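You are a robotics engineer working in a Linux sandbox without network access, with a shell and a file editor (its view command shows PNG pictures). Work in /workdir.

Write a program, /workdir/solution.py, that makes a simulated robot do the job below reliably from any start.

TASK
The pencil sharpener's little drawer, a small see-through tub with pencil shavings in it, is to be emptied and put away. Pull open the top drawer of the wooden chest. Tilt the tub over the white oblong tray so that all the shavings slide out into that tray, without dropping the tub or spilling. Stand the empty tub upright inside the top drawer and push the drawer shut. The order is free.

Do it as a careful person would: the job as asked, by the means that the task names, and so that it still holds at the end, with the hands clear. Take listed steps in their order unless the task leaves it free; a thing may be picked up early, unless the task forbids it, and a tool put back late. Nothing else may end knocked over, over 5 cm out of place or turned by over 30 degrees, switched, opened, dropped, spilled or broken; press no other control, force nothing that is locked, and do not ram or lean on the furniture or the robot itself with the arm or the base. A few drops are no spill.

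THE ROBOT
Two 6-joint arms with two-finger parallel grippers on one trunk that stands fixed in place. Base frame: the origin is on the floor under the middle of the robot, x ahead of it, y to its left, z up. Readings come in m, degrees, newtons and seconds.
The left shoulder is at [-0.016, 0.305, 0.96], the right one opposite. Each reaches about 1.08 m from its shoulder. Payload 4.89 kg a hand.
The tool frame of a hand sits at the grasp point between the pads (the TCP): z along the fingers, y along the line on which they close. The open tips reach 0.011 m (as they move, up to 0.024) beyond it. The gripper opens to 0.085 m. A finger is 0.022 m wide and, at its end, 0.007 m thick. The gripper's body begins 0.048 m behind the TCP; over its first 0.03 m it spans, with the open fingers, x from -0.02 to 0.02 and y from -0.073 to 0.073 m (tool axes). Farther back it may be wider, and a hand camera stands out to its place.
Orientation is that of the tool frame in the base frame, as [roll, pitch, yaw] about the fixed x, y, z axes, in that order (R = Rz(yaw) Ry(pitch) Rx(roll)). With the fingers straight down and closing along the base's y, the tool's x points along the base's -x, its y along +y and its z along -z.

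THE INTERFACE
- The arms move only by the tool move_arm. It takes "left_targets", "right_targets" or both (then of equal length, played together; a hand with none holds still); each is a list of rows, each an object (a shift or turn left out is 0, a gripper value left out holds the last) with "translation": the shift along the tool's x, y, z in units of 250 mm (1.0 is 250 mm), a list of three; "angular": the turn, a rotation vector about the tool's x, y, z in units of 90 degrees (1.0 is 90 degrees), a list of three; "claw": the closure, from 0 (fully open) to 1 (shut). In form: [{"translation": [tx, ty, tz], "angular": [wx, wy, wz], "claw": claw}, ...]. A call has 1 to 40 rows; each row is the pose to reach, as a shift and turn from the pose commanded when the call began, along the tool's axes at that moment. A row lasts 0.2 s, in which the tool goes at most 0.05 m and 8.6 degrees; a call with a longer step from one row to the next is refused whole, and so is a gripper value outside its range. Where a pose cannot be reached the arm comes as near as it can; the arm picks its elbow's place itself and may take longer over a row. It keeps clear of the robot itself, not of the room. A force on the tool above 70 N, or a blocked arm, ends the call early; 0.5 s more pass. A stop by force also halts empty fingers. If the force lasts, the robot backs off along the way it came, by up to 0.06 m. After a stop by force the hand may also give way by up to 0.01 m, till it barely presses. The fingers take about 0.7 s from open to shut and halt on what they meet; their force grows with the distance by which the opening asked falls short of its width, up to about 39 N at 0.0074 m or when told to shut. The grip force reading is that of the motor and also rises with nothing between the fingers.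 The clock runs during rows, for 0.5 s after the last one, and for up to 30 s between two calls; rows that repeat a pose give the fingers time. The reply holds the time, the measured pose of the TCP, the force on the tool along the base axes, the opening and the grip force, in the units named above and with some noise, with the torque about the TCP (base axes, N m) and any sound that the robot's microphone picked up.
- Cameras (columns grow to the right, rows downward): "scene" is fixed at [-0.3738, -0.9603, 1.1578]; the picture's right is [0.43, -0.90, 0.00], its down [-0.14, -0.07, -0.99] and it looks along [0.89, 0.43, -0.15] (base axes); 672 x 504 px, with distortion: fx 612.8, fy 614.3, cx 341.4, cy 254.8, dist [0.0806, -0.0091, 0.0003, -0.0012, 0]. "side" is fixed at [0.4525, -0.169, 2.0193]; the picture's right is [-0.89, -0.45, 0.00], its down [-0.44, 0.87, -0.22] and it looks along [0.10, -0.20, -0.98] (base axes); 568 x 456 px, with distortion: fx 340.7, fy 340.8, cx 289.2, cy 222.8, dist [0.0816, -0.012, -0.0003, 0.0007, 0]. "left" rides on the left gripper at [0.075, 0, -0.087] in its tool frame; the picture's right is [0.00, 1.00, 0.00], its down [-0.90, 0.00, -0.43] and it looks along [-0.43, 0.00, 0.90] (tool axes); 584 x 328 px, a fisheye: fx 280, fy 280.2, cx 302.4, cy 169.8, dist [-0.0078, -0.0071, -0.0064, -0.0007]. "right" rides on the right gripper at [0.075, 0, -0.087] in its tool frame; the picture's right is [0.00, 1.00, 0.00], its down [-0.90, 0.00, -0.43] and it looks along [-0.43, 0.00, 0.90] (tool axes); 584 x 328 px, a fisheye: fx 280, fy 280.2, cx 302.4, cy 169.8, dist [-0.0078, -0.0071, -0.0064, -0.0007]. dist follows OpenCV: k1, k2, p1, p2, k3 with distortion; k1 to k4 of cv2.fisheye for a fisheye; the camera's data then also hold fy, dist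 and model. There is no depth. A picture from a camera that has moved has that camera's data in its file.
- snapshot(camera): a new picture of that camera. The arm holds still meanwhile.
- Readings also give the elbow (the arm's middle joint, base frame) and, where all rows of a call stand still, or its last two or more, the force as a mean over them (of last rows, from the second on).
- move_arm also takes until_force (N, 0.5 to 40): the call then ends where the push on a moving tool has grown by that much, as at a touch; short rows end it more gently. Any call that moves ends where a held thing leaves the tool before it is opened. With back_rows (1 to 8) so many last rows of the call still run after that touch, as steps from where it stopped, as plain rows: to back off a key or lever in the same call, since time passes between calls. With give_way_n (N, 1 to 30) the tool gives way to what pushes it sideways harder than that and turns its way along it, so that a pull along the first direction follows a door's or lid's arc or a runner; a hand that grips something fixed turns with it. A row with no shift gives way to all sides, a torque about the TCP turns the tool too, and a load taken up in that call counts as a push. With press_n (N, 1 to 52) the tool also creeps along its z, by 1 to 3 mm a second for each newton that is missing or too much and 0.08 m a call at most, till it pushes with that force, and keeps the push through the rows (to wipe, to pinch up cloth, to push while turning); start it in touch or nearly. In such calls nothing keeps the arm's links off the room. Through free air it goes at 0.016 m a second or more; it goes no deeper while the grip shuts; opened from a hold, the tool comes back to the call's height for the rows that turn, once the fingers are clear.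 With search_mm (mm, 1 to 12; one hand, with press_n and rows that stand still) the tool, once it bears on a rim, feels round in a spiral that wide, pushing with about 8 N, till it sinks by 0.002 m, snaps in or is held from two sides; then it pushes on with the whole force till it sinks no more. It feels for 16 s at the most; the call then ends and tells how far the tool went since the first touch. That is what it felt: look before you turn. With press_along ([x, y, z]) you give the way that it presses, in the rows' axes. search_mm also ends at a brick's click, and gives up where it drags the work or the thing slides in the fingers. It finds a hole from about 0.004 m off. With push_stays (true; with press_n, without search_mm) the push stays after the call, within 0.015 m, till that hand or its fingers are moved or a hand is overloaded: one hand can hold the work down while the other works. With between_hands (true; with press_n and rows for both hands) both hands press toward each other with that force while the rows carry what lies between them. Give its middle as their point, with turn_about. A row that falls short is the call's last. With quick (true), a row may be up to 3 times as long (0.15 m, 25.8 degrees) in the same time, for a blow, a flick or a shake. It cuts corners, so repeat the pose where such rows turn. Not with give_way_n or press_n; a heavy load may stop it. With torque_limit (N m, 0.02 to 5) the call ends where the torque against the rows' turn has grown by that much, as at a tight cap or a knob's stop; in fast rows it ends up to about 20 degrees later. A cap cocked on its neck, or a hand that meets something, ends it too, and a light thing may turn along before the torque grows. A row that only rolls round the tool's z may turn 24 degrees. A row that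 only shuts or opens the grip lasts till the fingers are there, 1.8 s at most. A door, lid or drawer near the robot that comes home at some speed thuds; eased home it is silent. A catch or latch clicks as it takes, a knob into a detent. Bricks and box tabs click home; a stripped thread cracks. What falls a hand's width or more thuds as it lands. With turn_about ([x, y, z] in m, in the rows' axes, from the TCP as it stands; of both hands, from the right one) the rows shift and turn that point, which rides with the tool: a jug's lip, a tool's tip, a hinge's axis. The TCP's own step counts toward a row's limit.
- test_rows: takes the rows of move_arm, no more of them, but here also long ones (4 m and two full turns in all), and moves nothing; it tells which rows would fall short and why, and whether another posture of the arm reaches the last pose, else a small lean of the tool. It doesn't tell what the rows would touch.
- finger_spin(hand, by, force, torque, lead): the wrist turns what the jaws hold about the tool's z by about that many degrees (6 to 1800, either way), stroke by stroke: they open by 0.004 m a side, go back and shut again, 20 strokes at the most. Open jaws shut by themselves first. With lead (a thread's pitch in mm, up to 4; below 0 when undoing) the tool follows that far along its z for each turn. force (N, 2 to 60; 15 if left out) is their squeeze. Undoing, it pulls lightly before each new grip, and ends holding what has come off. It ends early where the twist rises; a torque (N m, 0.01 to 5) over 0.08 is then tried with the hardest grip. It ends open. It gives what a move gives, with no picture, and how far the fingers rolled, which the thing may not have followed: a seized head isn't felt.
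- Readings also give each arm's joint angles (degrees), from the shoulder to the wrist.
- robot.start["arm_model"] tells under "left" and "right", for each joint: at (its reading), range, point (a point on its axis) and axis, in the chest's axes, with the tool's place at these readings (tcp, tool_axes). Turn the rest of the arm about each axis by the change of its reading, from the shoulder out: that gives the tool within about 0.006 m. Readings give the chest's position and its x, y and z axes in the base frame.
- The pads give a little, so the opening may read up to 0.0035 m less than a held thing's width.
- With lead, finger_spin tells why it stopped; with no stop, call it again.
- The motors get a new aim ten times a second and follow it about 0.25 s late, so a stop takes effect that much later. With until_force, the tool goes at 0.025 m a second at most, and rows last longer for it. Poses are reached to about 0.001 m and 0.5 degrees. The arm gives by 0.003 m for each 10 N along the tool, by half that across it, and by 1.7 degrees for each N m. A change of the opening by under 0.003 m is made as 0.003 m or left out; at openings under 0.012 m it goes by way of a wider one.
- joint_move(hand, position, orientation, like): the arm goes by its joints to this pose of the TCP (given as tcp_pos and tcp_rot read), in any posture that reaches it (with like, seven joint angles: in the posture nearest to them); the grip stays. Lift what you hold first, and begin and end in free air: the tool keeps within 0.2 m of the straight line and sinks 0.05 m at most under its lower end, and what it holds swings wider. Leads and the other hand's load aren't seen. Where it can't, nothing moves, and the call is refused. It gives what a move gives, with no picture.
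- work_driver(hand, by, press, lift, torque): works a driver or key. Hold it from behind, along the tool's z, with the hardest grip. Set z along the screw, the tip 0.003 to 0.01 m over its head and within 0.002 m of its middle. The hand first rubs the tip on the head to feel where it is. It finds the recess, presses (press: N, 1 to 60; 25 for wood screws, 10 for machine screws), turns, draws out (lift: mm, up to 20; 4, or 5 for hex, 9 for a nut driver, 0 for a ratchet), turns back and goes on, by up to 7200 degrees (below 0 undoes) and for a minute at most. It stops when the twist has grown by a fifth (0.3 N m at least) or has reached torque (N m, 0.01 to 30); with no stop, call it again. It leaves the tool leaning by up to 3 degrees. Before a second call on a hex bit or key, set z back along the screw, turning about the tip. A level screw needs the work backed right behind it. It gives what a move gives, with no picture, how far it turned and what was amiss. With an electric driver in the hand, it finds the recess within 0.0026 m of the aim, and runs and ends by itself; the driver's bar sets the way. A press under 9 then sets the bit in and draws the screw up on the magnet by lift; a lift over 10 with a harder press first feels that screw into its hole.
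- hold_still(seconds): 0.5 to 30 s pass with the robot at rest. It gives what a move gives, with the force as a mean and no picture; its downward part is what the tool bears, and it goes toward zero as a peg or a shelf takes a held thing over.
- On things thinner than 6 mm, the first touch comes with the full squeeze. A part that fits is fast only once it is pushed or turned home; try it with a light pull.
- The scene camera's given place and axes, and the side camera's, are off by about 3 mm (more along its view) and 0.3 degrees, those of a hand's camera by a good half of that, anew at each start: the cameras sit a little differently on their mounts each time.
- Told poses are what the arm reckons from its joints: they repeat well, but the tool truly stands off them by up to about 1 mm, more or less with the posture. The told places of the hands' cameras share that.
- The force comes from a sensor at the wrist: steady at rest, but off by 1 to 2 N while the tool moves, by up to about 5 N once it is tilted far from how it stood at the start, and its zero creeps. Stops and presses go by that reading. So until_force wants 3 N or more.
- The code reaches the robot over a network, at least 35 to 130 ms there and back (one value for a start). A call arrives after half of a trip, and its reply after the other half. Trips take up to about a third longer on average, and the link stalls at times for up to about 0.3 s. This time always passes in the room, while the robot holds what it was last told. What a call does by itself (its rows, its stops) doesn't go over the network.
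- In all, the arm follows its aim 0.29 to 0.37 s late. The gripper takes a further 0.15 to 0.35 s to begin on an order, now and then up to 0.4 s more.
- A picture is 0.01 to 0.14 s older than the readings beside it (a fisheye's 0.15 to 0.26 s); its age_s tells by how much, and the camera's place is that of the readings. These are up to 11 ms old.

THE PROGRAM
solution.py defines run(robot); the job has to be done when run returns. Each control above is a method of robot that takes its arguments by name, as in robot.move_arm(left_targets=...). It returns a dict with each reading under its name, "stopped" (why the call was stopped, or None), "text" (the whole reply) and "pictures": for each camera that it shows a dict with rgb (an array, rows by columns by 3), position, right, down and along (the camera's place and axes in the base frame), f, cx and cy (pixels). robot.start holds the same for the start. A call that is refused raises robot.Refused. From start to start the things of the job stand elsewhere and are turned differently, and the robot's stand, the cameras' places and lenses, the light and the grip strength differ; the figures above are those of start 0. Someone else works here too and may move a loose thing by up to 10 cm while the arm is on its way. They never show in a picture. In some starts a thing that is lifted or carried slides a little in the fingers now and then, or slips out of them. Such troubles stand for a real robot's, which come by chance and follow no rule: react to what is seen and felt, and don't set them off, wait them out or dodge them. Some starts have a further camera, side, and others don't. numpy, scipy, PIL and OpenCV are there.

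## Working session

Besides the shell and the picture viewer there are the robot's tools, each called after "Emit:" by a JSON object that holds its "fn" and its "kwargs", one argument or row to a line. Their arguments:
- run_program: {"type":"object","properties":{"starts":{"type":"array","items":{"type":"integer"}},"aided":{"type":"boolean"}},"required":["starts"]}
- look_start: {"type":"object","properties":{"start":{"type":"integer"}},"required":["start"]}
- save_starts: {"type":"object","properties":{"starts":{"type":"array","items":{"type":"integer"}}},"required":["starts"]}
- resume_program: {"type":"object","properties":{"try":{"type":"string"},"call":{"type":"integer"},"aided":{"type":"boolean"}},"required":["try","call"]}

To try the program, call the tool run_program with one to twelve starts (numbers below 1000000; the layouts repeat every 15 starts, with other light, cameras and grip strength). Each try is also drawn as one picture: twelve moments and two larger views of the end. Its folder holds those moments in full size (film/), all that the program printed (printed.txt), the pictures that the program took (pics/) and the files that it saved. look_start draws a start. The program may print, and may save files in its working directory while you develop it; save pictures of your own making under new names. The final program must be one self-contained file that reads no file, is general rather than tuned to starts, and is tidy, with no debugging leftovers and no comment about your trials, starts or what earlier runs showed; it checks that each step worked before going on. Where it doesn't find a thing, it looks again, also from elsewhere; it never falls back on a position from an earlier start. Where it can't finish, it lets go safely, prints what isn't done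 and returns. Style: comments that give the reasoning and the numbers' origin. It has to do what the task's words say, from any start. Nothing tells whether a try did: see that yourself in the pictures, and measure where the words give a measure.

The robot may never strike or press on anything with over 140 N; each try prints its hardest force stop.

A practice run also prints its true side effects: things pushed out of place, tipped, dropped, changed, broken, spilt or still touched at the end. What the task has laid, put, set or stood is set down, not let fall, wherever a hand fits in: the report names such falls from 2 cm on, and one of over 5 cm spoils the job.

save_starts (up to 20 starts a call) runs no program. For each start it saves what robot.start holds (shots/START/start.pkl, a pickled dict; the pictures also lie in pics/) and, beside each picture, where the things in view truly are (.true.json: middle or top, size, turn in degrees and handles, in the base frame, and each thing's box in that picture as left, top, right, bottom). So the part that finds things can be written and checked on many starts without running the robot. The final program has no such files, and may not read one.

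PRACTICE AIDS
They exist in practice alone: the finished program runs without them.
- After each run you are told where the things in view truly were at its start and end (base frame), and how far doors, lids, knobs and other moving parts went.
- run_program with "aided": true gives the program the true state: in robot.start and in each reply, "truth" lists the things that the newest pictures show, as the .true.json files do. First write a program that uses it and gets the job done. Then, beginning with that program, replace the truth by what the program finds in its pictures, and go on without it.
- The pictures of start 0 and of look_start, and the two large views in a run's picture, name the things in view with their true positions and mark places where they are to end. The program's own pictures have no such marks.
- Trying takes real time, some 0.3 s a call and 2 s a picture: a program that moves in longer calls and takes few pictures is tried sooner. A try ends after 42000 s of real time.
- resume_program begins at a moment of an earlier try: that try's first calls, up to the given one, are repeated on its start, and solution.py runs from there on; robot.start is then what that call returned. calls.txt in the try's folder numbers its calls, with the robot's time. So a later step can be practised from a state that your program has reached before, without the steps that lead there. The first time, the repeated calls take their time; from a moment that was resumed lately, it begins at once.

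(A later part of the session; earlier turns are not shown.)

```bash
cd /workdir; cat src/a_geo.py src/d_arm.py
```

```text
"""Empty the sharpener's tub into the white tray and put it away in the top drawer.

The chest, tub and tray are found by fitting their known shapes to the pictures.
The chest stands at the edge of the arms' reach and in a corner, so every grip,
the pour and the ways between them are searched for with a model of the arm and
the room. Each thing is looked at again just before it is used, and each step is
checked by the jaws' opening, the wrist's force or a picture.

Lengths are in metres and angles in degrees. A pose is a 4 x 4 matrix.
"""
import copy
import itertools

import cv2
import numpy as np
from scipy import ndimage
from scipy.optimize import least_squares
from scipy.spatial.transform import Rotation, Slerp

X, Y, Z = np.eye(3)

# ---------------------------------------------------------------- the things
# Sizes are measured in pictures projected on the things' own planes.
# The chest's frame lies on the floor under the middle of the top drawer's two
# knobs, with x into the chest and y to the left of someone who faces it.
TOP_Z = 0.84
TOP_FRONT, TOP_BACK, TOP_HALF = 0.014, 0.461, 0.398
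FACE_X = 0.024                      # the drawers' fronts
KNOB_Y, KNOB_Z, KNOB_RADIUS = 0.201, 0.75, 0.0165
FRONT_THICK, FRONT_HALF, FRONT_TOP = 0.017, 0.39, 0.807
DRAWER_FLOOR, DRAWER_RIM = 0.717, 0.785
INSIDE_X, INSIDE_HALF = 0.054, 0.343    # the floor begins behind an inner wall
# The tub's frame lies in the middle of its foot; its tab points along -y.
TUB_X, TUB_Y, TUB_HEIGHT = 0.0375, 0.031, 0.04       # half length, half width
TAB_X, TAB_END, TAB_Z = 0.0155, -0.0455, 0.028
TRAY_X, TRAY_Y, TRAY_HEIGHT = 0.0995, 0.0695, 0.016


class Trouble(Exception):
    """A step did not work; the text says what was seen or felt."""


# ------------------------------------------------------------------ geometry
def unit(v):
    v = np.asarray(v, float)
    return v / np.maximum(np.linalg.norm(v, axis=-1, keepdims=True), 1e-12)


def dot(a, b):
    return (a * b).sum(-1)


def shift(v):
    """Poses that shift by the vectors v."""
    v = np.asarray(v, float)
    pose = np.tile(np.eye(4), v.shape[:-1] + (1, 1))
    pose[..., :3, 3] = v
    return pose


def turn(axis, degrees):
    """Poses that turn by the given angles about one axis (Rodrigues' formula)."""
    angle = np.radians(np.asarray(degrees, float))[..., None, None]
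    cross = np.zeros((4, 4))
    cross[:3, :3] = np.cross(np.eye(3), unit(axis))
    return np.eye(4) + np.sin(angle) * cross + (1 - np.cos(angle)) * (cross @ cross)


def axes_pose(place, z, x):
    """Poses from their place and their (orthogonal, unit) z and x axes."""
    pose = shift(place)
    pose[..., :3, :3] = np.stack([x, np.cross(z, x), z], -1)
    return pose


def apply(pose, points):
    """Points (k x 3) of a pose's frame in the outer frame."""
    return np.asarray(points, float) @ np.swapaxes(pose[..., :3, :3], -1, -2) + pose[..., None, :3, 3]


def place(pose):
    return pose[..., :3, 3]


def heading(pose):
    return np.degrees(np.arctan2(pose[..., 1, 0], pose[..., 0, 0]))


def lean(pose):
    return np.degrees(np.arccos(np.clip(pose[..., 2, 2], -1, 1)))


def apart(a, b):
    """Distance and angle between poses."""
    cosine = ((a[..., :3, :3] * b[..., :3, :3]).sum((-1, -2)) - 1) / 2
    return np.linalg.norm(place(a) - place(b), axis=-1), np.degrees(np.arccos(np.clip(cosine, -1, 1)))


def blend(poses, knots, at):
    """Poses in between the given ones, which lie at the rising values knots."""
    out = shift(np.stack([np.interp(at, knots, c) for c in place(poses).T], -1))
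    turns = Slerp(knots, Rotation.from_matrix(poses[:, :3, :3]))
    out[:, :3, :3] = turns(np.clip(at, knots[0], knots[-1])).as_matrix()
    return out


def line(a, b, count=6):
    return blend(np.array([a, b]), [0, 1], np.linspace(0, 1, count))


def grid(*values):
    """All combinations of the values, as one array for each argument."""
    return [g.ravel() for g in np.meshgrid(*values, indexing='ij')]


inverse = np.linalg.inv

# ------------------------------------------------------------------ the arms
# The right arm, from robot.start["arm_model"] turned back to zero readings; the
# left one is its mirror image. The readings' third joint is fixed and left out.
SHOULDER = np.array([0.06, -0.42, 0.96])
UPPER_ARM, FOREARM, WRIST_ASIDE, WRIST_AHEAD, HAND = 0.425, 0.392, 0.134, 0.10, 0.242
MIRROR = {'right': np.array([1.0, 1, 1]), 'left': np.array([1.0, -1, 1])}
OTHER = {'right': 'left', 'left': 'right'}
# The joints' ranges less a margin. The elbow and the fifth joint also keep away
# from where the arm is straight, folded on itself or free to flip its wrist.
LOWEST = np.array([-165, -60, 10, -60, 14, -173.5])
HIGHEST = np.array([165, 107, 150, 267, 162, 173.5])
# At rest an arm points ahead, drawn in, with the fingers down at 1.17 m.
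REST = np.array([0, -25, 105, 80, 90, 0.0])


def joints_for(side, tool):
    """Joint angles for tool poses; out of reach gives a straight elbow."""
    x, z, p = (tool[..., :3, k] * MIRROR[side] for k in (0, 2, 3))
    wrist = p - HAND * z - SHOULDER
    radius = np.maximum(np.hypot(wrist[..., 0], wrist[..., 1]), WRIST_ASIDE)
    q1 = np.arctan2(wrist[..., 1], wrist[..., 0]) - np.arcsin(WRIST_ASIDE / radius)
    out = np.stack([np.cos(q1), np.sin(q1), 0 * q1], -1)
    q5 = np.arccos(np.clip(dot(z, np.cross(Z, out)), -1, 1))
    dip = np.arctan2(-dot(z, out), -z[..., 2])
    a = np.sqrt(radius ** 2 - WRIST_ASIDE ** 2) - WRIST_AHEAD * np.cos(dip)
    b = wrist[..., 2] + WRIST_AHEAD * np.sin(dip)
    cosine = (a * a + b * b - UPPER_ARM ** 2 - FOREARM ** 2) / (2 * UPPER_ARM * FOREARM)
    q3 = np.arccos(np.clip(cosine, -1, 1))
    q2 = np.arctan2(a, b) - np.arctan2(FOREARM * np.sin(q3), UPPER_ARM + FOREARM * np.cos(q3))
    x0 = Z * np.sin(dip)[..., None] - out * np.cos(dip)[..., None]
    q6 = np.arctan2(dot(x, np.cross(z, x0)), dot(x, x0))
    q = np.degrees(np.stack([q1, q2, q3, q2 + q3 - dip, q5, q6], -1))
    q[..., 3] = (q[..., 3] + 76) % 360 - 76     # wraps in the gap of its range
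    return q


def arm_at(side, joints):
    """The tool's pose, and the links as (end, end, radius) from the foot outward."""
    q1, q2, q3, q4, q5, q6 = np.moveaxis(np.radians(joints), -1, 0)[..., None]
    out = X * np.cos(q1) + Y * np.sin(q1)
    aside = np.cross(Z, out)
    foot = SHOULDER + 0 * out
    elbow = foot + UPPER_ARM * (out * np.sin(q2) + Z * np.cos(q2))
    along = out * np.sin(q2 + q3) + Z * np.cos(q2 + q3)
    knuckle = elbow + FOREARM * along
    bend = knuckle + WRIST_ASIDE * aside
    ahead = out * np.cos(q2 + q3 - q4) - Z * np.sin(q2 + q3 - q4)
    wrist = bend + WRIST_AHEAD * ahead
    z = aside * np.cos(q5) - np.cross(ahead, aside) * np.sin(q5)
    x = -ahead * np.cos(q6) - np.cross(z, ahead) * np.sin(q6)
    # The forearm and the wrist's three housings each end a little beyond their joint.
    links = [(foot - 0.16 * Z, foot + 0.02 * Z, 0.07),
             (foot + 0.145 * aside, elbow + 0.145 * aside, 0.065),
             (elbow + 0.145 * aside, elbow + 0.02 * aside, 0.065),
             (elbow, knuckle + 0.03 * along, 0.048),
             (knuckle - 0.02 * aside, bend, 0.048),
             (bend - 0.02 * ahead, wrist - 0.02 * z, 0.048),
             (wrist, wrist + 0.19 * z, 0.09)]       # the last one wraps the whole hand
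    m = MIRROR[side]
    return axes_pose((wrist + HAND * z) * m, z * m, x * m), [(a * m, b * m, r) for a, b, r in links]


# The open hand as balls (x, y, z, radius) in the tool's frame, from its outline in
# the pictures: finger pads, knuckles, palm, body, camera and the box opposite.
HAND_BALLS = np.array(
    [(x, y, z, 0.007) for x in (-0.006, 0.006) for y in (-0.048, 0.048) for z in (0.007, -0.016)]
    + [(0, y, z, 0.023) for y in (-0.055, 0.055) for z in (-0.04, -0.07)]
    + [(0, y, -0.075, 0.033) for y in (-0.018, 0.018)]
    + [(0, 0, -0.12, 0.046), (0, 0, -0.16, 0.05), (0, 0, -0.20, 0.052)]
    + [(0.08, y, -0.098, 0.022) for y in (-0.008, 0.008)]
    + [(-0.043, 0, -0.10, 0.025)])
# The tub's corners, the middles of its edges and its tab, in its own frame.
TUB_BALLS = np.array(
    [(x * TUB_X, y * TUB_Y, z, 0.001) for x in (-1, 0, 1) for y in (-1, 0, 1)
     for z in (0, TUB_HEIGHT) if x or y] + [(0, TAB_END, TAB_Z, 0.001)])
LINK_MARGIN = 0.012     # the links' shapes are rougher than the hand's


def balls_with(grasp):
    """The hand's balls and, for a grasp (the tool in the tub's frame), the tub's."""
    if grasp is None:
        return HAND_BALLS
    tub = np.column_stack([apply(inverse(grasp), TUB_BALLS[:, :3]), TUB_BALLS[:, 3]])
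    return np.vstack([HAND_BALLS, tub])


def box(pose, xs, ys, zs):
    """A box that spans the given ranges in a pose's frame."""
    low, high = np.sort([xs, ys, zs], axis=1).T
    return inverse(pose @ shift((low + high) / 2)), (high - low) / 2


def box_distance(a_box, points):
    excess = np.abs(apply(a_box[0], points)) - a_box[1]
    return np.linalg.norm(np.maximum(excess, 0), axis=-1) + np.minimum(excess.max(-1), 0)


def link_distance(link, points):
    a, b = link[0][..., None, :], link[1][..., None, :]
    along = np.clip(dot(points - a, b - a) / dot(b - a, b - a), 0, 1)
    return np.linalg.norm(points - a - along[..., None] * (b - a), axis=-1) - link[2]


# The beam that bears both arms, and the mast behind its middle.
BEAM = box(np.eye(4), (-0.12, 0.18), (-0.55, 0.55), (0.72, 0.80))
MAST = box(np.eye(4), (-0.15, 0.0), (-0.06, 0.06), (0.80, 1.70))
SELF_MARGIN = 0.02      # the robot balks before it touches itself


def gaps_of(side, joints, boxes, grasp=None, idle=REST):
    """For each posture, the least gap to the boxes and that to the robot itself."""
    tool, links = arm_at(side, joints)
    balls = balls_with(grasp)
    points, radii = [apply(tool, balls[:, :3])], list(balls[:, 3])
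    for (a, b, radius), count in zip(links[-2:0:-1], (3, 4, 8, 2, 7)):
        points.append(a[..., None, :] + np.linspace(0, 1, count)[:, None] * (b - a)[..., None, :])
        radii += [radius + LINK_MARGIN] * count
    points, radii = np.concatenate(points, -2), np.array(radii)
    gaps = [(box_distance(b, points) - radii).min(-1) for b in boxes]
    own = [(box_distance(b, points) - radii).min(-1) for b in (BEAM, MAST)]
    own += [(link_distance(link, points) - radii).min(-1) for link in arm_at(OTHER[side], idle)[1]]
    # The hand and the wrist can meet the arm's foot and upper arm, the hand also its forearm.
    for k, count in ((0, len(balls) + 7), (1, len(balls) + 7), (3, len(balls))):
        own.append((link_distance(links[k], points[..., :count, :]) - radii[:count]).min(-1)
                   + (SELF_MARGIN if k == 3 else 0))
    return np.min(gaps + [np.ones_like(own[0])], 0), np.min(own, 0) - SELF_MARGIN


def in_range(joints):
    # The robot also balks where the wrist folds the gripper toward the forearm; this bound
    # on the fifth joint lies 2 degrees or more inside what test_rows allows.
    q4, q5, q6 = np.moveaxis(joints[..., 3:], -1, 0)
    folded = np.minimum(145 + 20 * np.sin(np.radians(q6 - 48)) ** 4 - np.maximum(30 - q4, 0), 256 - 0.45 * q4)
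    return ((joints >= LOWEST) & (joints <= HIGHEST)).all(-1) & (q5 <= folded)


def clearance(side, joints, boxes, grasp=None):
    """The lesser of those two gaps; -1 beyond a joint's range."""
    return np.where(in_range(joints), np.minimum(*gaps_of(side, joints, boxes, grasp)), -1.0)


def strain(joints):
    """Cost of paths (... x steps x 6): grows near the joints' ends, endless past them or at a jump."""
    room = np.minimum(joints - LOWEST, HIGHEST - joints).min(-2)
    cost = (np.maximum(1 - room / np.array([10, 10, 25, 15, 20, 8]), 0) ** 2).sum(-1)
    jump = np.abs(np.diff(joints, axis=-2)).max((-1, -2), initial=0) > 60
    return np.where((room.min(-1) < 0) | jump, np.inf, cost)


def path_cost(side, tools, boxes, grasp=None):
    """The strain of a path of tool poses; endless where it would touch something."""
    joints = joints_for(side, tools)
    cost = float(strain(joints))
    return cost if np.isfinite(cost) and clearance(side, joints, boxes, grasp).min() >= 0 else np.inf


def cheapest(costs, limit=None):
    """Indices of the finite costs, the least first."""
    order = np.argsort(costs)[:limit]
    return order[np.isfinite(costs[order])]


# -------------------------------------------------------------------- moving
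class Arms:
    """Moves either arm along paths of tool poses and keeps the newest readings."""

    def __init__(self, robot):
        self.robot, self.reading = robot, robot.start
        self.heard = ''         # the sounds of the last path

    def tool(self, side):
        pose = shift(self.reading[side + '_tcp_pos'])
        pose[:3, :3] = Rotation.from_euler('xyz', self.reading[side + '_tcp_rot'], degrees=True).as_matrix()
        return pose

    def joints(self, side):
        return np.delete(np.array(self.reading[side + '_joint angles'], float), 2)

    def width(self, side):
        return self.reading[side + '_width']

    def force(self, side):
        return np.array(self.reading[side + '_contact_force'], float)

    def picture(self, camera):
        return self.robot.snapshot(camera=camera)['pictures'][camera]

    def send(self, side, rows, **options):
        self.reading = self.robot.move_arm(**{side + '_targets': rows}, **options)
        self.heard += ''.join(line for line in self.reading['text'].splitlines() if line.startswith('heard'))
        return self.reading['stopped']

    def grip(self, side, claw):
        self.send(side, [{'claw': claw}] * 2)

    def wait(self, seconds):
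        self.reading = self.robot.hold_still(seconds=seconds)

    def follow(self, side, tools, step=0.04, degrees=7.0, **options):
        """Go through the tool poses, a row by so much at most; tells why it was stopped, if so."""
        self.heard = ''
        tools = np.concatenate([self.tool(side)[None], np.reshape(tools, (-1, 4, 4))])
        far, angle = apart(tools[:-1], tools[1:])
        swing = np.abs(np.diff(np.unwrap(joints_for(side, tools), period=360, axis=0), axis=0)).max(-1)
        knots = np.cumsum(np.r_[0, np.max([far / step, angle / degrees, swing / (1.3 * degrees)], 0) + 1e-6])
        for begin, end in itertools.pairwise(np.linspace(0, knots[-1], int(knots[-1] / 35) + 2)):
            # Each call speeds up and slows down over two rows, and its last row lets the arm settle.
            count = int(end - begin) + 3
            speeds = np.minimum(np.minimum(np.arange(1, count + 1), np.arange(count, 0, -1)), 3)
            at = begin + (end - begin) * np.r_[np.cumsum(speeds) / speeds.sum(), 1]
            rows = [{'translation': (place(pose) / 0.25).tolist(),
                     'angular': (Rotation.from_matrix(pose[:3, :3]).as_rotvec(degrees=True) / 90).tolist()}
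                    for pose in inverse(self.tool(side)) @ blend(tools, knots, at)]
            stopped = self.send(side, rows, **options)
            if stopped:
                return stopped
            far, angle = apart(self.tool(side), blend(tools, knots, [end])[0])
            if (far > 0.012 or angle > 4) and 'give_way_n' not in options:
                return 'it fell short by %.3f m and %.0f degrees' % (far, angle)
        return None

    def go(self, side, tools, *pace, **options):
        """As follow, where nothing is expected in the way."""
        stopped = self.follow(side, tools, *pace, **options)
        if stopped:
            raise Trouble('the %s arm stopped: %s' % (side, stopped))

    def travel(self, side, tool, boxes):
        """Take the empty hand to a pose by a free way, with the other arm at rest."""
        self.rest(OTHER[side], boxes)
        self._by_joints(side, joints_for(side, tool), boxes)

    def resting(self, side):
        return np.abs(self.joints(side) - REST)[:5].max() < 4

    def rest(self, side, boxes):
        if not self.resting(side):
            self._by_joints(side, np.r_[REST[:5], np.clip(self.joints(side)[5], -160, 160)], boxes)

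    def _by_joints(self, side, goal, boxes):
        for seed in range(3):       # where the robot balks at one way, another may do
            way = plan_way(side, self.joints(side), goal, boxes, self.joints(OTHER[side]), seed)
            stopped = self.follow(side, arm_at(side, way[1:])[0])
            if not stopped or self.reading['stopped']:
                break
        if stopped:
            raise Trouble('the %s arm stopped: %s' % (side, stopped))
```

```bash
cd /workdir; cat src/b_plan.py
```

```text
# ------------------------------------------------------------------ the room
class Room:
    """Where the things were last seen."""

    def __init__(self, chest):
        self.chest = chest
        self.opening = 0.0
        self.tub = self.tray = None
        self.contents = []              # boxes round what lies in the open drawer
        # Until the top has been looked at, all of it counts as taken.
        self.clutter = [box(chest, (TOP_FRONT, TOP_BACK), (-TOP_HALF, TOP_HALF), (TOP_Z, TOP_Z + 0.1))]

    def drawer(self):
        return self.chest @ shift(-self.opening * X)

    def boxes(self, tub=True, drawer_floor=True):
        """What the arm has to keep clear of."""
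        chest, drawer = self.chest, self.drawer()
        wide, under = (-FRONT_HALF, FRONT_HALF), DRAWER_FLOOR - 0.05
        boxes = self.clutter + self.contents + [
            box(chest, (TOP_FRONT, TOP_BACK), (-TOP_HALF, TOP_HALF), (TOP_Z - 0.025, TOP_Z)),
            box(chest, (FACE_X, TOP_BACK), (-TOP_HALF, TOP_HALF), (0, TOP_Z)),
            box(chest, (TOP_BACK, 2), (-3, 3), (0, 3)),             # the wall behind
            box(chest, (-3, 2), (0.53, 2), (0, 3)),                 # the wall to the left
            box(chest, (-0.40, 0.5), (-2, -0.56), (0, 0.80)),       # the desk with its things
            box(drawer, (FACE_X, FACE_X + FRONT_THICK), wide, (under, FRONT_TOP)),
            box(drawer, (FACE_X, INSIDE_X), wide, (under, DRAWER_RIM))]
        boxes += [box(drawer, (FACE_X, 0.4), (s * INSIDE_HALF, s * FRONT_HALF), (under, DRAWER_RIM))
                  for s in (-1, 1)]
        if drawer_floor:
            boxes.append(box(drawer, (FACE_X, 0.4), wide, (under, DRAWER_FLOOR)))
        if self.tray is not None:       # its four rims
            for s in (-1, 1):
                boxes.append(box(self.tray, (s * (TRAY_X - 0.008), s * TRAY_X), (-TRAY_Y, TRAY_Y), (0, TRAY_HEIGHT)))
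                boxes.append(box(self.tray, (-TRAY_X, TRAY_X), (s * (TRAY_Y - 0.008), s * TRAY_Y), (0, TRAY_HEIGHT)))
        if tub and self.tub is not None:
            boxes.append(box(self.tub, (-TUB_X, TUB_X), (TAB_END, TUB_Y), (0, TUB_HEIGHT)))
        return boxes


# ------------------------------------------------------------------ planning
def plan_way(side, start, goal, boxes, idle, seed):
    """A free way for the empty hand, as joint angles: trees of straight legs grow from both ends till they meet."""
    start = np.clip(start, LOWEST, HIGHEST)
    while not in_range(start):
        start[4] -= 0.5
    ends = np.array([start, goal])
    end_places = place(arm_at(side, ends)[0])
    end_gaps = np.array(gaps_of(side, ends, boxes, idle=idle))

    def leg(a, b):
        return np.linspace(a, b, int(np.abs(b - a).max() / 2) + 2)

    def free(a, b):
        # Wants 0.03 m to the room, which near either end may shrink to what that end has.
        way = leg(a, b)
        off = np.linalg.norm(place(arm_at(side, way)[0]) - end_places[:, None], axis=-1)
        wanted = np.minimum((end_gaps[..., None] + 0.15 * off).min(1) - 0.003, [[0.03], [0]])
        return (np.array(gaps_of(side, way, boxes, idle=idle)) >= wanted).all() and in_range(way).all()

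    def nearest(tree, joints):
        return min(tree, key=lambda branch: np.linalg.norm((branch[-1] - joints) * (3, 3, 2, 1, 1, 0.5)))

    random = np.random.default_rng(seed)
    trees = [[start]], [[goal]]
    for k in range(3000):
        mine, other = trees[k % 2], trees[1 - k % 2]
        branch = mine[random.integers(len(mine))]
        # Leaning the upper arm back lifts the hand, which is what mostly helps.
        stop = (branch[-1] + random.uniform(0, 0.4) * (other[0][0] - branch[-1])
                + random.uniform(0, min(k, 40)) * (random.normal(0, 0.5, 6) - 0.7 * np.eye(6)[1]))
        if free(branch[-1], stop):
            mine.append(branch + [stop])
            rest = nearest(other, stop)
            if free(stop, rest[-1]):
                stops = (mine[-1] + rest[::-1])[::-1 if k % 2 else 1]
                way = []
                while len(stops) > 1:       # leaves out the stops that are not needed
                    skip = next((n for n in range(len(stops) - 1, 1, -1) if free(stops[0], stops[n])), 1)
                    way.append(leg(stops[0], stops[skip]))
                    stops = stops[skip:]
                return np.vstack(way)
    raise Trouble('found no free way for the %s arm' % side)


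# The hand camera in the tool's frame: z is its view and x the picture's right.
CAMERA = axes_pose([0.075, 0, -0.087], unit([-0.43, 0, 0.90]), Y)


def plan_view(side, start, points, distance, boxes, toward):
    """Cost and tool pose for a picture of the points, as nearly from the direction toward as can be."""
    target = np.mean(points, 0)
    bearing, slant, roll = grid(np.arange(0, 360, 15), np.arange(0, 61, 6), np.arange(0, 360, 15))
    cameras = (shift(target) @ turn(Z, bearing) @ turn(Y, 180 + slant) @ turn(Z, roll)
               @ shift(-distance * Z) @ turn(X, -10))   # the target shows above the fingers
    tools = cameras @ inverse(CAMERA)
    joints = joints_for(side, tools)
    off = np.degrees(np.arccos(np.clip(unit(place(cameras) - target) @ unit(toward), -1, 1)))
    # The picture is wide above the fingertips and narrow between them.
    across, down = np.degrees(np.arcsin(unit(apply(inverse(cameras), points))[..., :2])).transpose(2, 0, 1)
    missed = (np.abs(down) > 29) | (np.abs(across) > np.where(down < 5, 48, 17))
    costs = strain(joints[:, None]) + off / 15 + 5 * missed.mean(-1) + np.abs(joints - start).sum(-1) / 400
    order = cheapest(costs, 600)
    free = order[clearance(side, joints[order], boxes) > 0.015] if len(order) else order
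    return (costs[free[0]], tools[free[0]]) if len(free) else (np.inf, None)


PULL = 0.30             # the runners end at 0.343 m
KNOB_STANDOFF = 0.07


def leaning(degrees):
    """The tool with its fingers leaning from straight down toward +x, its camera on top."""
    return turn(Y, -np.asarray(degrees, float)) @ turn(X, 180)


def plan_pull(room):
    """The arm, knob and grasp that open the drawer farthest, and how far that is."""
    # The drawer is as high as the robot's beam and has to stop short of it.
    front = [(FACE_X, y, KNOB_Z) for y in np.linspace(-FRONT_HALF, FRONT_HALF, 79)]
    front += [(-0.008, y, KNOB_Z) for y in (-KNOB_Y, KNOB_Y)]
    steps = np.arange(0, PULL + 0.001, 0.01)
    drawers = room.chest @ shift(-steps[:, None] * X)
    drawers = drawers[np.cumprod(box_distance(BEAM, apply(drawers, front)).min(-1) > 0.018) > 0]
    shut = Room(room.chest)
    shut.tub, shut.tray, shut.clutter = room.tub, room.tray, room.clutter
    boxes, best = shut.boxes(), (np.inf,)
    for side, y, tilt, roll, flip in itertools.product(
            MIRROR, (-KNOB_Y, KNOB_Y), (32, 40, 50, 65), (0, -25, 25, -50, 50), (180, 0)):
        # The jaws close across the knob's head. Shut that far, their pads' middle lies
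        # 0.007 m beyond the TCP, and their tips then stay clear of the drawer's front.
        grasp = shift([0, y, KNOB_Z]) @ turn(X, roll) @ leaning(tilt) @ turn(Z, flip) @ shift(-0.007 * Z)
        tools = drawers @ grasp
        cost = path_cost(side, line(tools[0] @ shift(-KNOB_STANDOFF * Z), tools[0]), boxes)
        if not np.isfinite(cost):
            continue
        joints = joints_for(side, np.stack([tools, tools @ shift(-KNOB_STANDOFF * Z)]))
        count = int(np.cumprod((clearance(side, joints, boxes) >= 0).all(0)).sum())
        if count:
            cost += strain(joints[:, :count]).max() + 40 * (PULL - steps[count - 1])
            cost += abs(tilt - 50) / 40 + abs(roll) / 60
            best = min(best, (cost, side, y, grasp, steps[count - 1]), key=lambda b: b[0])
    if not np.isfinite(best[0]):
        raise Trouble('neither arm reaches a knob of the top drawer')
    return best[1:]


TUB_STANDOFF = 0.075
LETTING_GO = shift(-0.03 * Z)               # the opened hand draws back by this before it rises
CARRY_Z = TOP_Z + TRAY_HEIGHT + 0.016       # the tub's foot just clears the tray's rim
# Tilts of the tub. The shavings slide from a slope of about 30 degrees on, which puts their
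# flow between the first two. A corner's groove holds the last ones up to a slope of 40 degrees,
# so the pour goes on to 50 wherever the arm reaches that far.
FLOW_BEGINS, FLOW_ENDS, POUR_ENDS = 78, 116, (140, 130)


def tub_grasp(bearing, tilt):
    """The tool in the tub's frame, its jaws round the outside, pointing along the bearing.

    Pointing across the tub they take its two short walls (0.076 m); pointing along it, a
    long wall and the tab's end (0.078 m). The hand leans, so that it is still above the
    top after the pour's turn, and so that its camera looks into the tub.
    """
    middle = (0, (TAB_END + TUB_Y) / 2, TAB_Z - 0.001) if bearing % 180 == 0 else (0, 0, 0.022)
    return shift(middle) @ turn(Z, bearing) @ shift(-0.002 * X) @ leaning(tilt)


def approach(tool):
    return line(tool @ shift(-TUB_STANDOFF * Z), tool)


def upright(tub):
    return shift(place(tub)) @ turn(Z, heading(tub))


def at_height(pose, z):
    return shift((z - place(pose)[..., 2:]) * Z) @ pose


def plan_carry(side, grasp, start, goal, boxes):
    """Tub poses from a nearly upright pose to an upright one, and their cost: as low as is free."""
    swing = (heading(goal) - heading(start) + 180) % 360 - 180
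    share = np.linspace(0, 1, 25)
    a, b = place(start), place(goal)
    righting = line(inverse(upright(start)) @ start, np.eye(4), len(share))
    inward = unit((SHOULDER * MIRROR[side] - (a + b) / 2) * (X + Y))
    for rise, bow, angle in itertools.product((0, 0.03, 0.075), (0, 0.06, 0.14),
                                              (swing, swing - np.copysign(360, swing))):
        # A bow toward the shoulder gives the wrist room to come round.
        places = a + share[:, None] * (b - a) + bow * np.sin(np.pi * share)[:, None] * inward
        over = at_height(shift(places) @ turn(Z, heading(start) + share * angle), max(a[2], b[2]) + rise) @ righting
        tubs = np.concatenate([line(start, over[0], 3), over, line(over[-1], goal, 3)])
        far, turned = apart(tubs, start)        # where it already is may be a hair within a margin
        cost = path_cost(side, np.concatenate([tubs[(far > 0.01) | (turned > 3)], [goal]]) @ grasp, boxes, grasp)
        if np.isfinite(cost):
            return cost / 2 + 15 * rise + 5 * bow + abs(angle) / 300, tubs
    return np.inf, None


def pour_poses(grasp, aside, tilts):
    """Tub poses that pour toward +x with the lip over the origin, each as low as the hand allows.

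    The lip is the wall away from the hand or, turned aside from that, one of its corners.
    Also gives the lip's heights above the top.
    """
    ahead = np.degrees(np.arctan2(grasp[0, 1], -grasp[1, 1]))
    bearing = 90 * np.round(ahead / 90) + aside
    way = np.array([np.cos(np.radians(bearing)), np.sin(np.radians(bearing))])
    lip = np.r_[np.clip(2 * way, -1, 1) * (TUB_X, TUB_Y), TUB_HEIGHT]
    tubs = turn(Y, tilts) @ turn(Z, -bearing) @ shift(-lip)
    balls = balls_with(grasp)
    lowest = (apply(tubs @ grasp, balls[:, :3])[..., 2] - balls[:, 3]).min(-1)
    # All stays over the tray's rim and, late in the pour, over a heap of 0.03 m.
    heights = np.interp(tilts, [FLOW_BEGINS, FLOW_ENDS], [CARRY_Z - TOP_Z, 0.036]) - lowest
    return shift(heights[:, None] * Z) @ tubs, heights


def plan_pour(side, grasp, start, room, last):
    """The cheapest pour up to the last tilt for a tub held at start: cost, way there, tilts and tub poses."""
    boxes = room.boxes(tub=False)
    tilts = np.linspace(0, last, 29)
    # Poured on one spot the shavings would stand higher than the tray's rim, so they are strewn
    # along it, either way: about its middle or, in a far tray, nearer, yet 0.04 m from the rim.
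    # They land 0.013 m ahead of the lip.
    near = unit((SHOULDER * MIRROR[side] - place(room.tray)) @ room.tray[:3, :3] * (X + Y))
    nearer, way, facing, sweep = grid((0, 0.012, 0.025, 0.045), (-1, 1), np.arange(0, 360, 10), np.arange(-120, 121, 30))
    along = np.outer(way, np.interp(tilts, (FLOW_BEGINS, FLOW_ENDS), (-0.033, 0.033)))
    limit = np.array([TRAY_X - 0.042, TRAY_Y - 0.042, 0])
    spots = np.clip(nearer[:, None, None] * near + along[..., None] * X, -limit, limit)
    frames = room.tray @ shift(spots) @ turn(Z, facing[:, None] + sweep[:, None] * tilts / last) @ shift(-0.013 * X)
    pours, costs = [], []
    for aside in (0, -25, 25, -45, 45, -60, 60):    # beyond 60 degrees they would run over a finger
        tubs, heights = pour_poses(grasp, aside, tilts)
        some = joints_for(side, frames[:, ::7] @ (tubs[::7] @ grasp))
        hopeful = ((some > LOWEST - 8) & (some < HIGHEST + 8)).all((-1, -2))
        tubs = frames[hopeful] @ tubs
        # With the hand near level the forearm's end hangs below it. Where that is over
        # the top, the tub has to be held higher by as much.
        links = arm_at(side, joints_for(side, tubs @ grasp))[1][3:6]
        lack = TOP_Z + LINK_MARGIN + 0.002 - np.min([np.minimum(a, b)[..., 2] - r for a, b, r in links], 0)
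        for rise in (0 * lack, np.maximum(lack, 0), np.maximum(lack + TRAY_HEIGHT, 0.02 * tilts / last)):
            fall = (heights + rise)[:, (tilts > FLOW_BEGINS) & (tilts < FLOW_ENDS)].mean(-1)
            pours.append(shift(rise[..., None] * Z) @ tubs)
            costs.append(strain(joints_for(side, pours[-1] @ grasp)) + 25 * (fall - 0.04) + rise.max(-1)
                         + (2000 * nearer ** 2 + np.abs(sweep) / 150)[hopeful])
    pours, costs, best = np.concatenate(pours), np.concatenate(costs), (np.inf, None, tilts, None)
    order = cheapest(costs, 4000)
    for step in (-1, -6, 0):            # most fail at one of these, and that is quickly seen
        order = order[clearance(side, joints_for(side, pours[order, step] @ grasp), boxes, grasp) >= 0]
    carries = {}
    for k in order:
        if costs[k] >= best[0] - 0.2 or len(carries) > 40:
            break
        key = pours[k, 0].round(3).tobytes()
        if costs[k] + carries.get(key, (0,))[0] < best[0] and np.isfinite(path_cost(side, pours[k] @ grasp, boxes, grasp)):
            if key not in carries:
                carries[key] = plan_carry(side, grasp, start, pours[k, 0], boxes)
            best = min(best, (costs[k] + carries[key][0], carries[key][1], tilts, pours[k]), key=lambda b: b[0])
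    return best


def lifted(tub):
    """A held tub's pose once its lowest point is at the carrying height."""
    return shift((CARRY_Z - apply(tub, TUB_BALLS[:, :3])[:, 2].min()) * Z) @ tub


def plan_take(side, grasp, room):
    """Cost and tool pose for taking the tub with a grasp.

    With the camera on top and the fingers pointing straight away from the shoulder, the last
    joint would be in the gap of its range. Then the hand comes rolled by a few degrees, which
    costs 3 mm of the opening at most, and the jaws turn the tub as they shut.
    """
    for roll in (0, -2, 2, -3.5, 3.5, -5, 5, -6, 6, -7, 7, -8, 8):
        tool = room.tub @ grasp @ turn(Z, roll)
        tools = np.concatenate([approach(tool), line(tool, lifted(tool @ inverse(grasp)) @ grasp)])
        cost = path_cost(side, tools, room.boxes(tub=False))
        if np.isfinite(cost):
            return cost + 0.3 * abs(roll), tool
    return np.inf, None


def tub_grasps(room):
    """All free grasps of the tub as (cost, side, grasp, tool), the cheapest first."""
    found = []
    for side, bearing, tilt in itertools.product(MIRROR, (0, 90, 180, 270), (38, 46, 54, 62)):
        grasp = tub_grasp(bearing, tilt)
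        cost, tool = plan_take(side, grasp, room)
        if tool is not None:    # two walls hold better than a wall and the tab
            found.append((cost + 1.0 * (bearing % 180 == 0) + abs(tilt - 54) / 40, side, grasp, tool))
    return sorted(found, key=lambda f: f[0])


def plan_pick(room):
    """The arm and grasp that take the tub, pour it and put it away at the least cost."""
    best, grasps = (np.inf, None, None), tub_grasps(room)
    for (last, penalty), (cost, side, grasp, tool) in itertools.product(zip(POUR_ENDS, (0, 3)), grasps):
        if cost + penalty + 0.3 < best[0]:      # a smaller gain is not worth the search
            pouring, _, _, tubs = plan_pour(side, grasp, lifted(tool @ inverse(grasp)), room, last)
            cost += penalty + pouring
            if cost < best[0]:
                best = min(best, (cost + plan_stow(side, grasp, tubs[0], room)[0], side, grasp), key=lambda b: b[0])
    return best


def plan_return(side, grasp, start, room):
    """The way to above a free place on the top, as near to where the tub stood as can be."""
    boxes = room.boxes(tub=False)
    x, y, angle = grid(np.linspace(-0.15, 0.15, 13), np.linspace(-0.15, 0.15, 13), (0, -30, 30))
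    tubs = room.tub @ shift(np.column_stack([x, y, 0 * x + 0.005])) @ turn(Z, angle)
    top = box(room.chest, (TOP_FRONT, TOP_BACK), (-TOP_HALF, TOP_HALF), (0, 2))
    tray = box(room.tray, (-TRAY_X, TRAY_X), (-TRAY_Y, TRAY_Y), (-1, 1))
    free = ((box_distance(top, place(tubs)) < -0.04) & (box_distance(tray, place(tubs)) > 0.05)
            & (clearance(side, joints_for(side, tubs @ grasp), boxes, grasp) > 0))
    for k in cheapest(np.where(free, np.hypot(x, y) + np.abs(angle) / 1000, np.inf), 40):
        way = plan_carry(side, grasp, start, lifted(tubs[k]), boxes)[1]
        if way is not None:
            return way
    return None


def plan_stow(side, grasp, start, room):
    """The roomiest place in the open drawer: a cost if it is tight, the way to above it and the tub's pose."""
    boxes = room.boxes(tub=False)
    x, y, facing = grid(np.arange(0.115, room.opening - 0.02, 0.01), np.arange(-0.27, 0.28, 0.03), np.arange(0, 360, 15))
    tubs = room.drawer() @ shift(np.column_stack([x, y, 0 * x + DRAWER_FLOOR])) @ turn(Z, facing)
    down = np.stack([at_height(tubs, z) @ grasp for z in np.linspace(CARRY_Z, DRAWER_FLOOR - 0.003, 7)], 1)
    joints = joints_for(side, np.concatenate([down, down[:, ::-3] @ LETTING_GO], 1))
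    costs = strain(joints) + np.linalg.norm(place(tubs) - place(start), axis=-1)
    costs += np.abs(joints[:, 0] - joints_for(side, start @ grasp)).max(-1) / 200
    walls = room.boxes(tub=False, drawer_floor=False)
    order = cheapest(costs)
    order = order[clearance(side, joints[order, 6], walls, grasp) > 0.004]
    gaps = clearance(side, joints[order], walls, grasp).min(-1)
    costs = np.where(gaps > 0.004, costs[order] + 100 * np.maximum(0.03 - gaps, 0), np.inf)
    tried = set()
    for k, gap in zip(order[cheapest(costs)], gaps[cheapest(costs)]):
        if (y[k], facing[k]) not in tried:
            tried.add((y[k], facing[k]))
            way = plan_carry(side, grasp, start, at_height(tubs[k], CARRY_Z), boxes)[1]
            if way is not None:
                return 50 * max(0.012 - gap, 0), way, tubs[k]
    return np.inf, None, None
```

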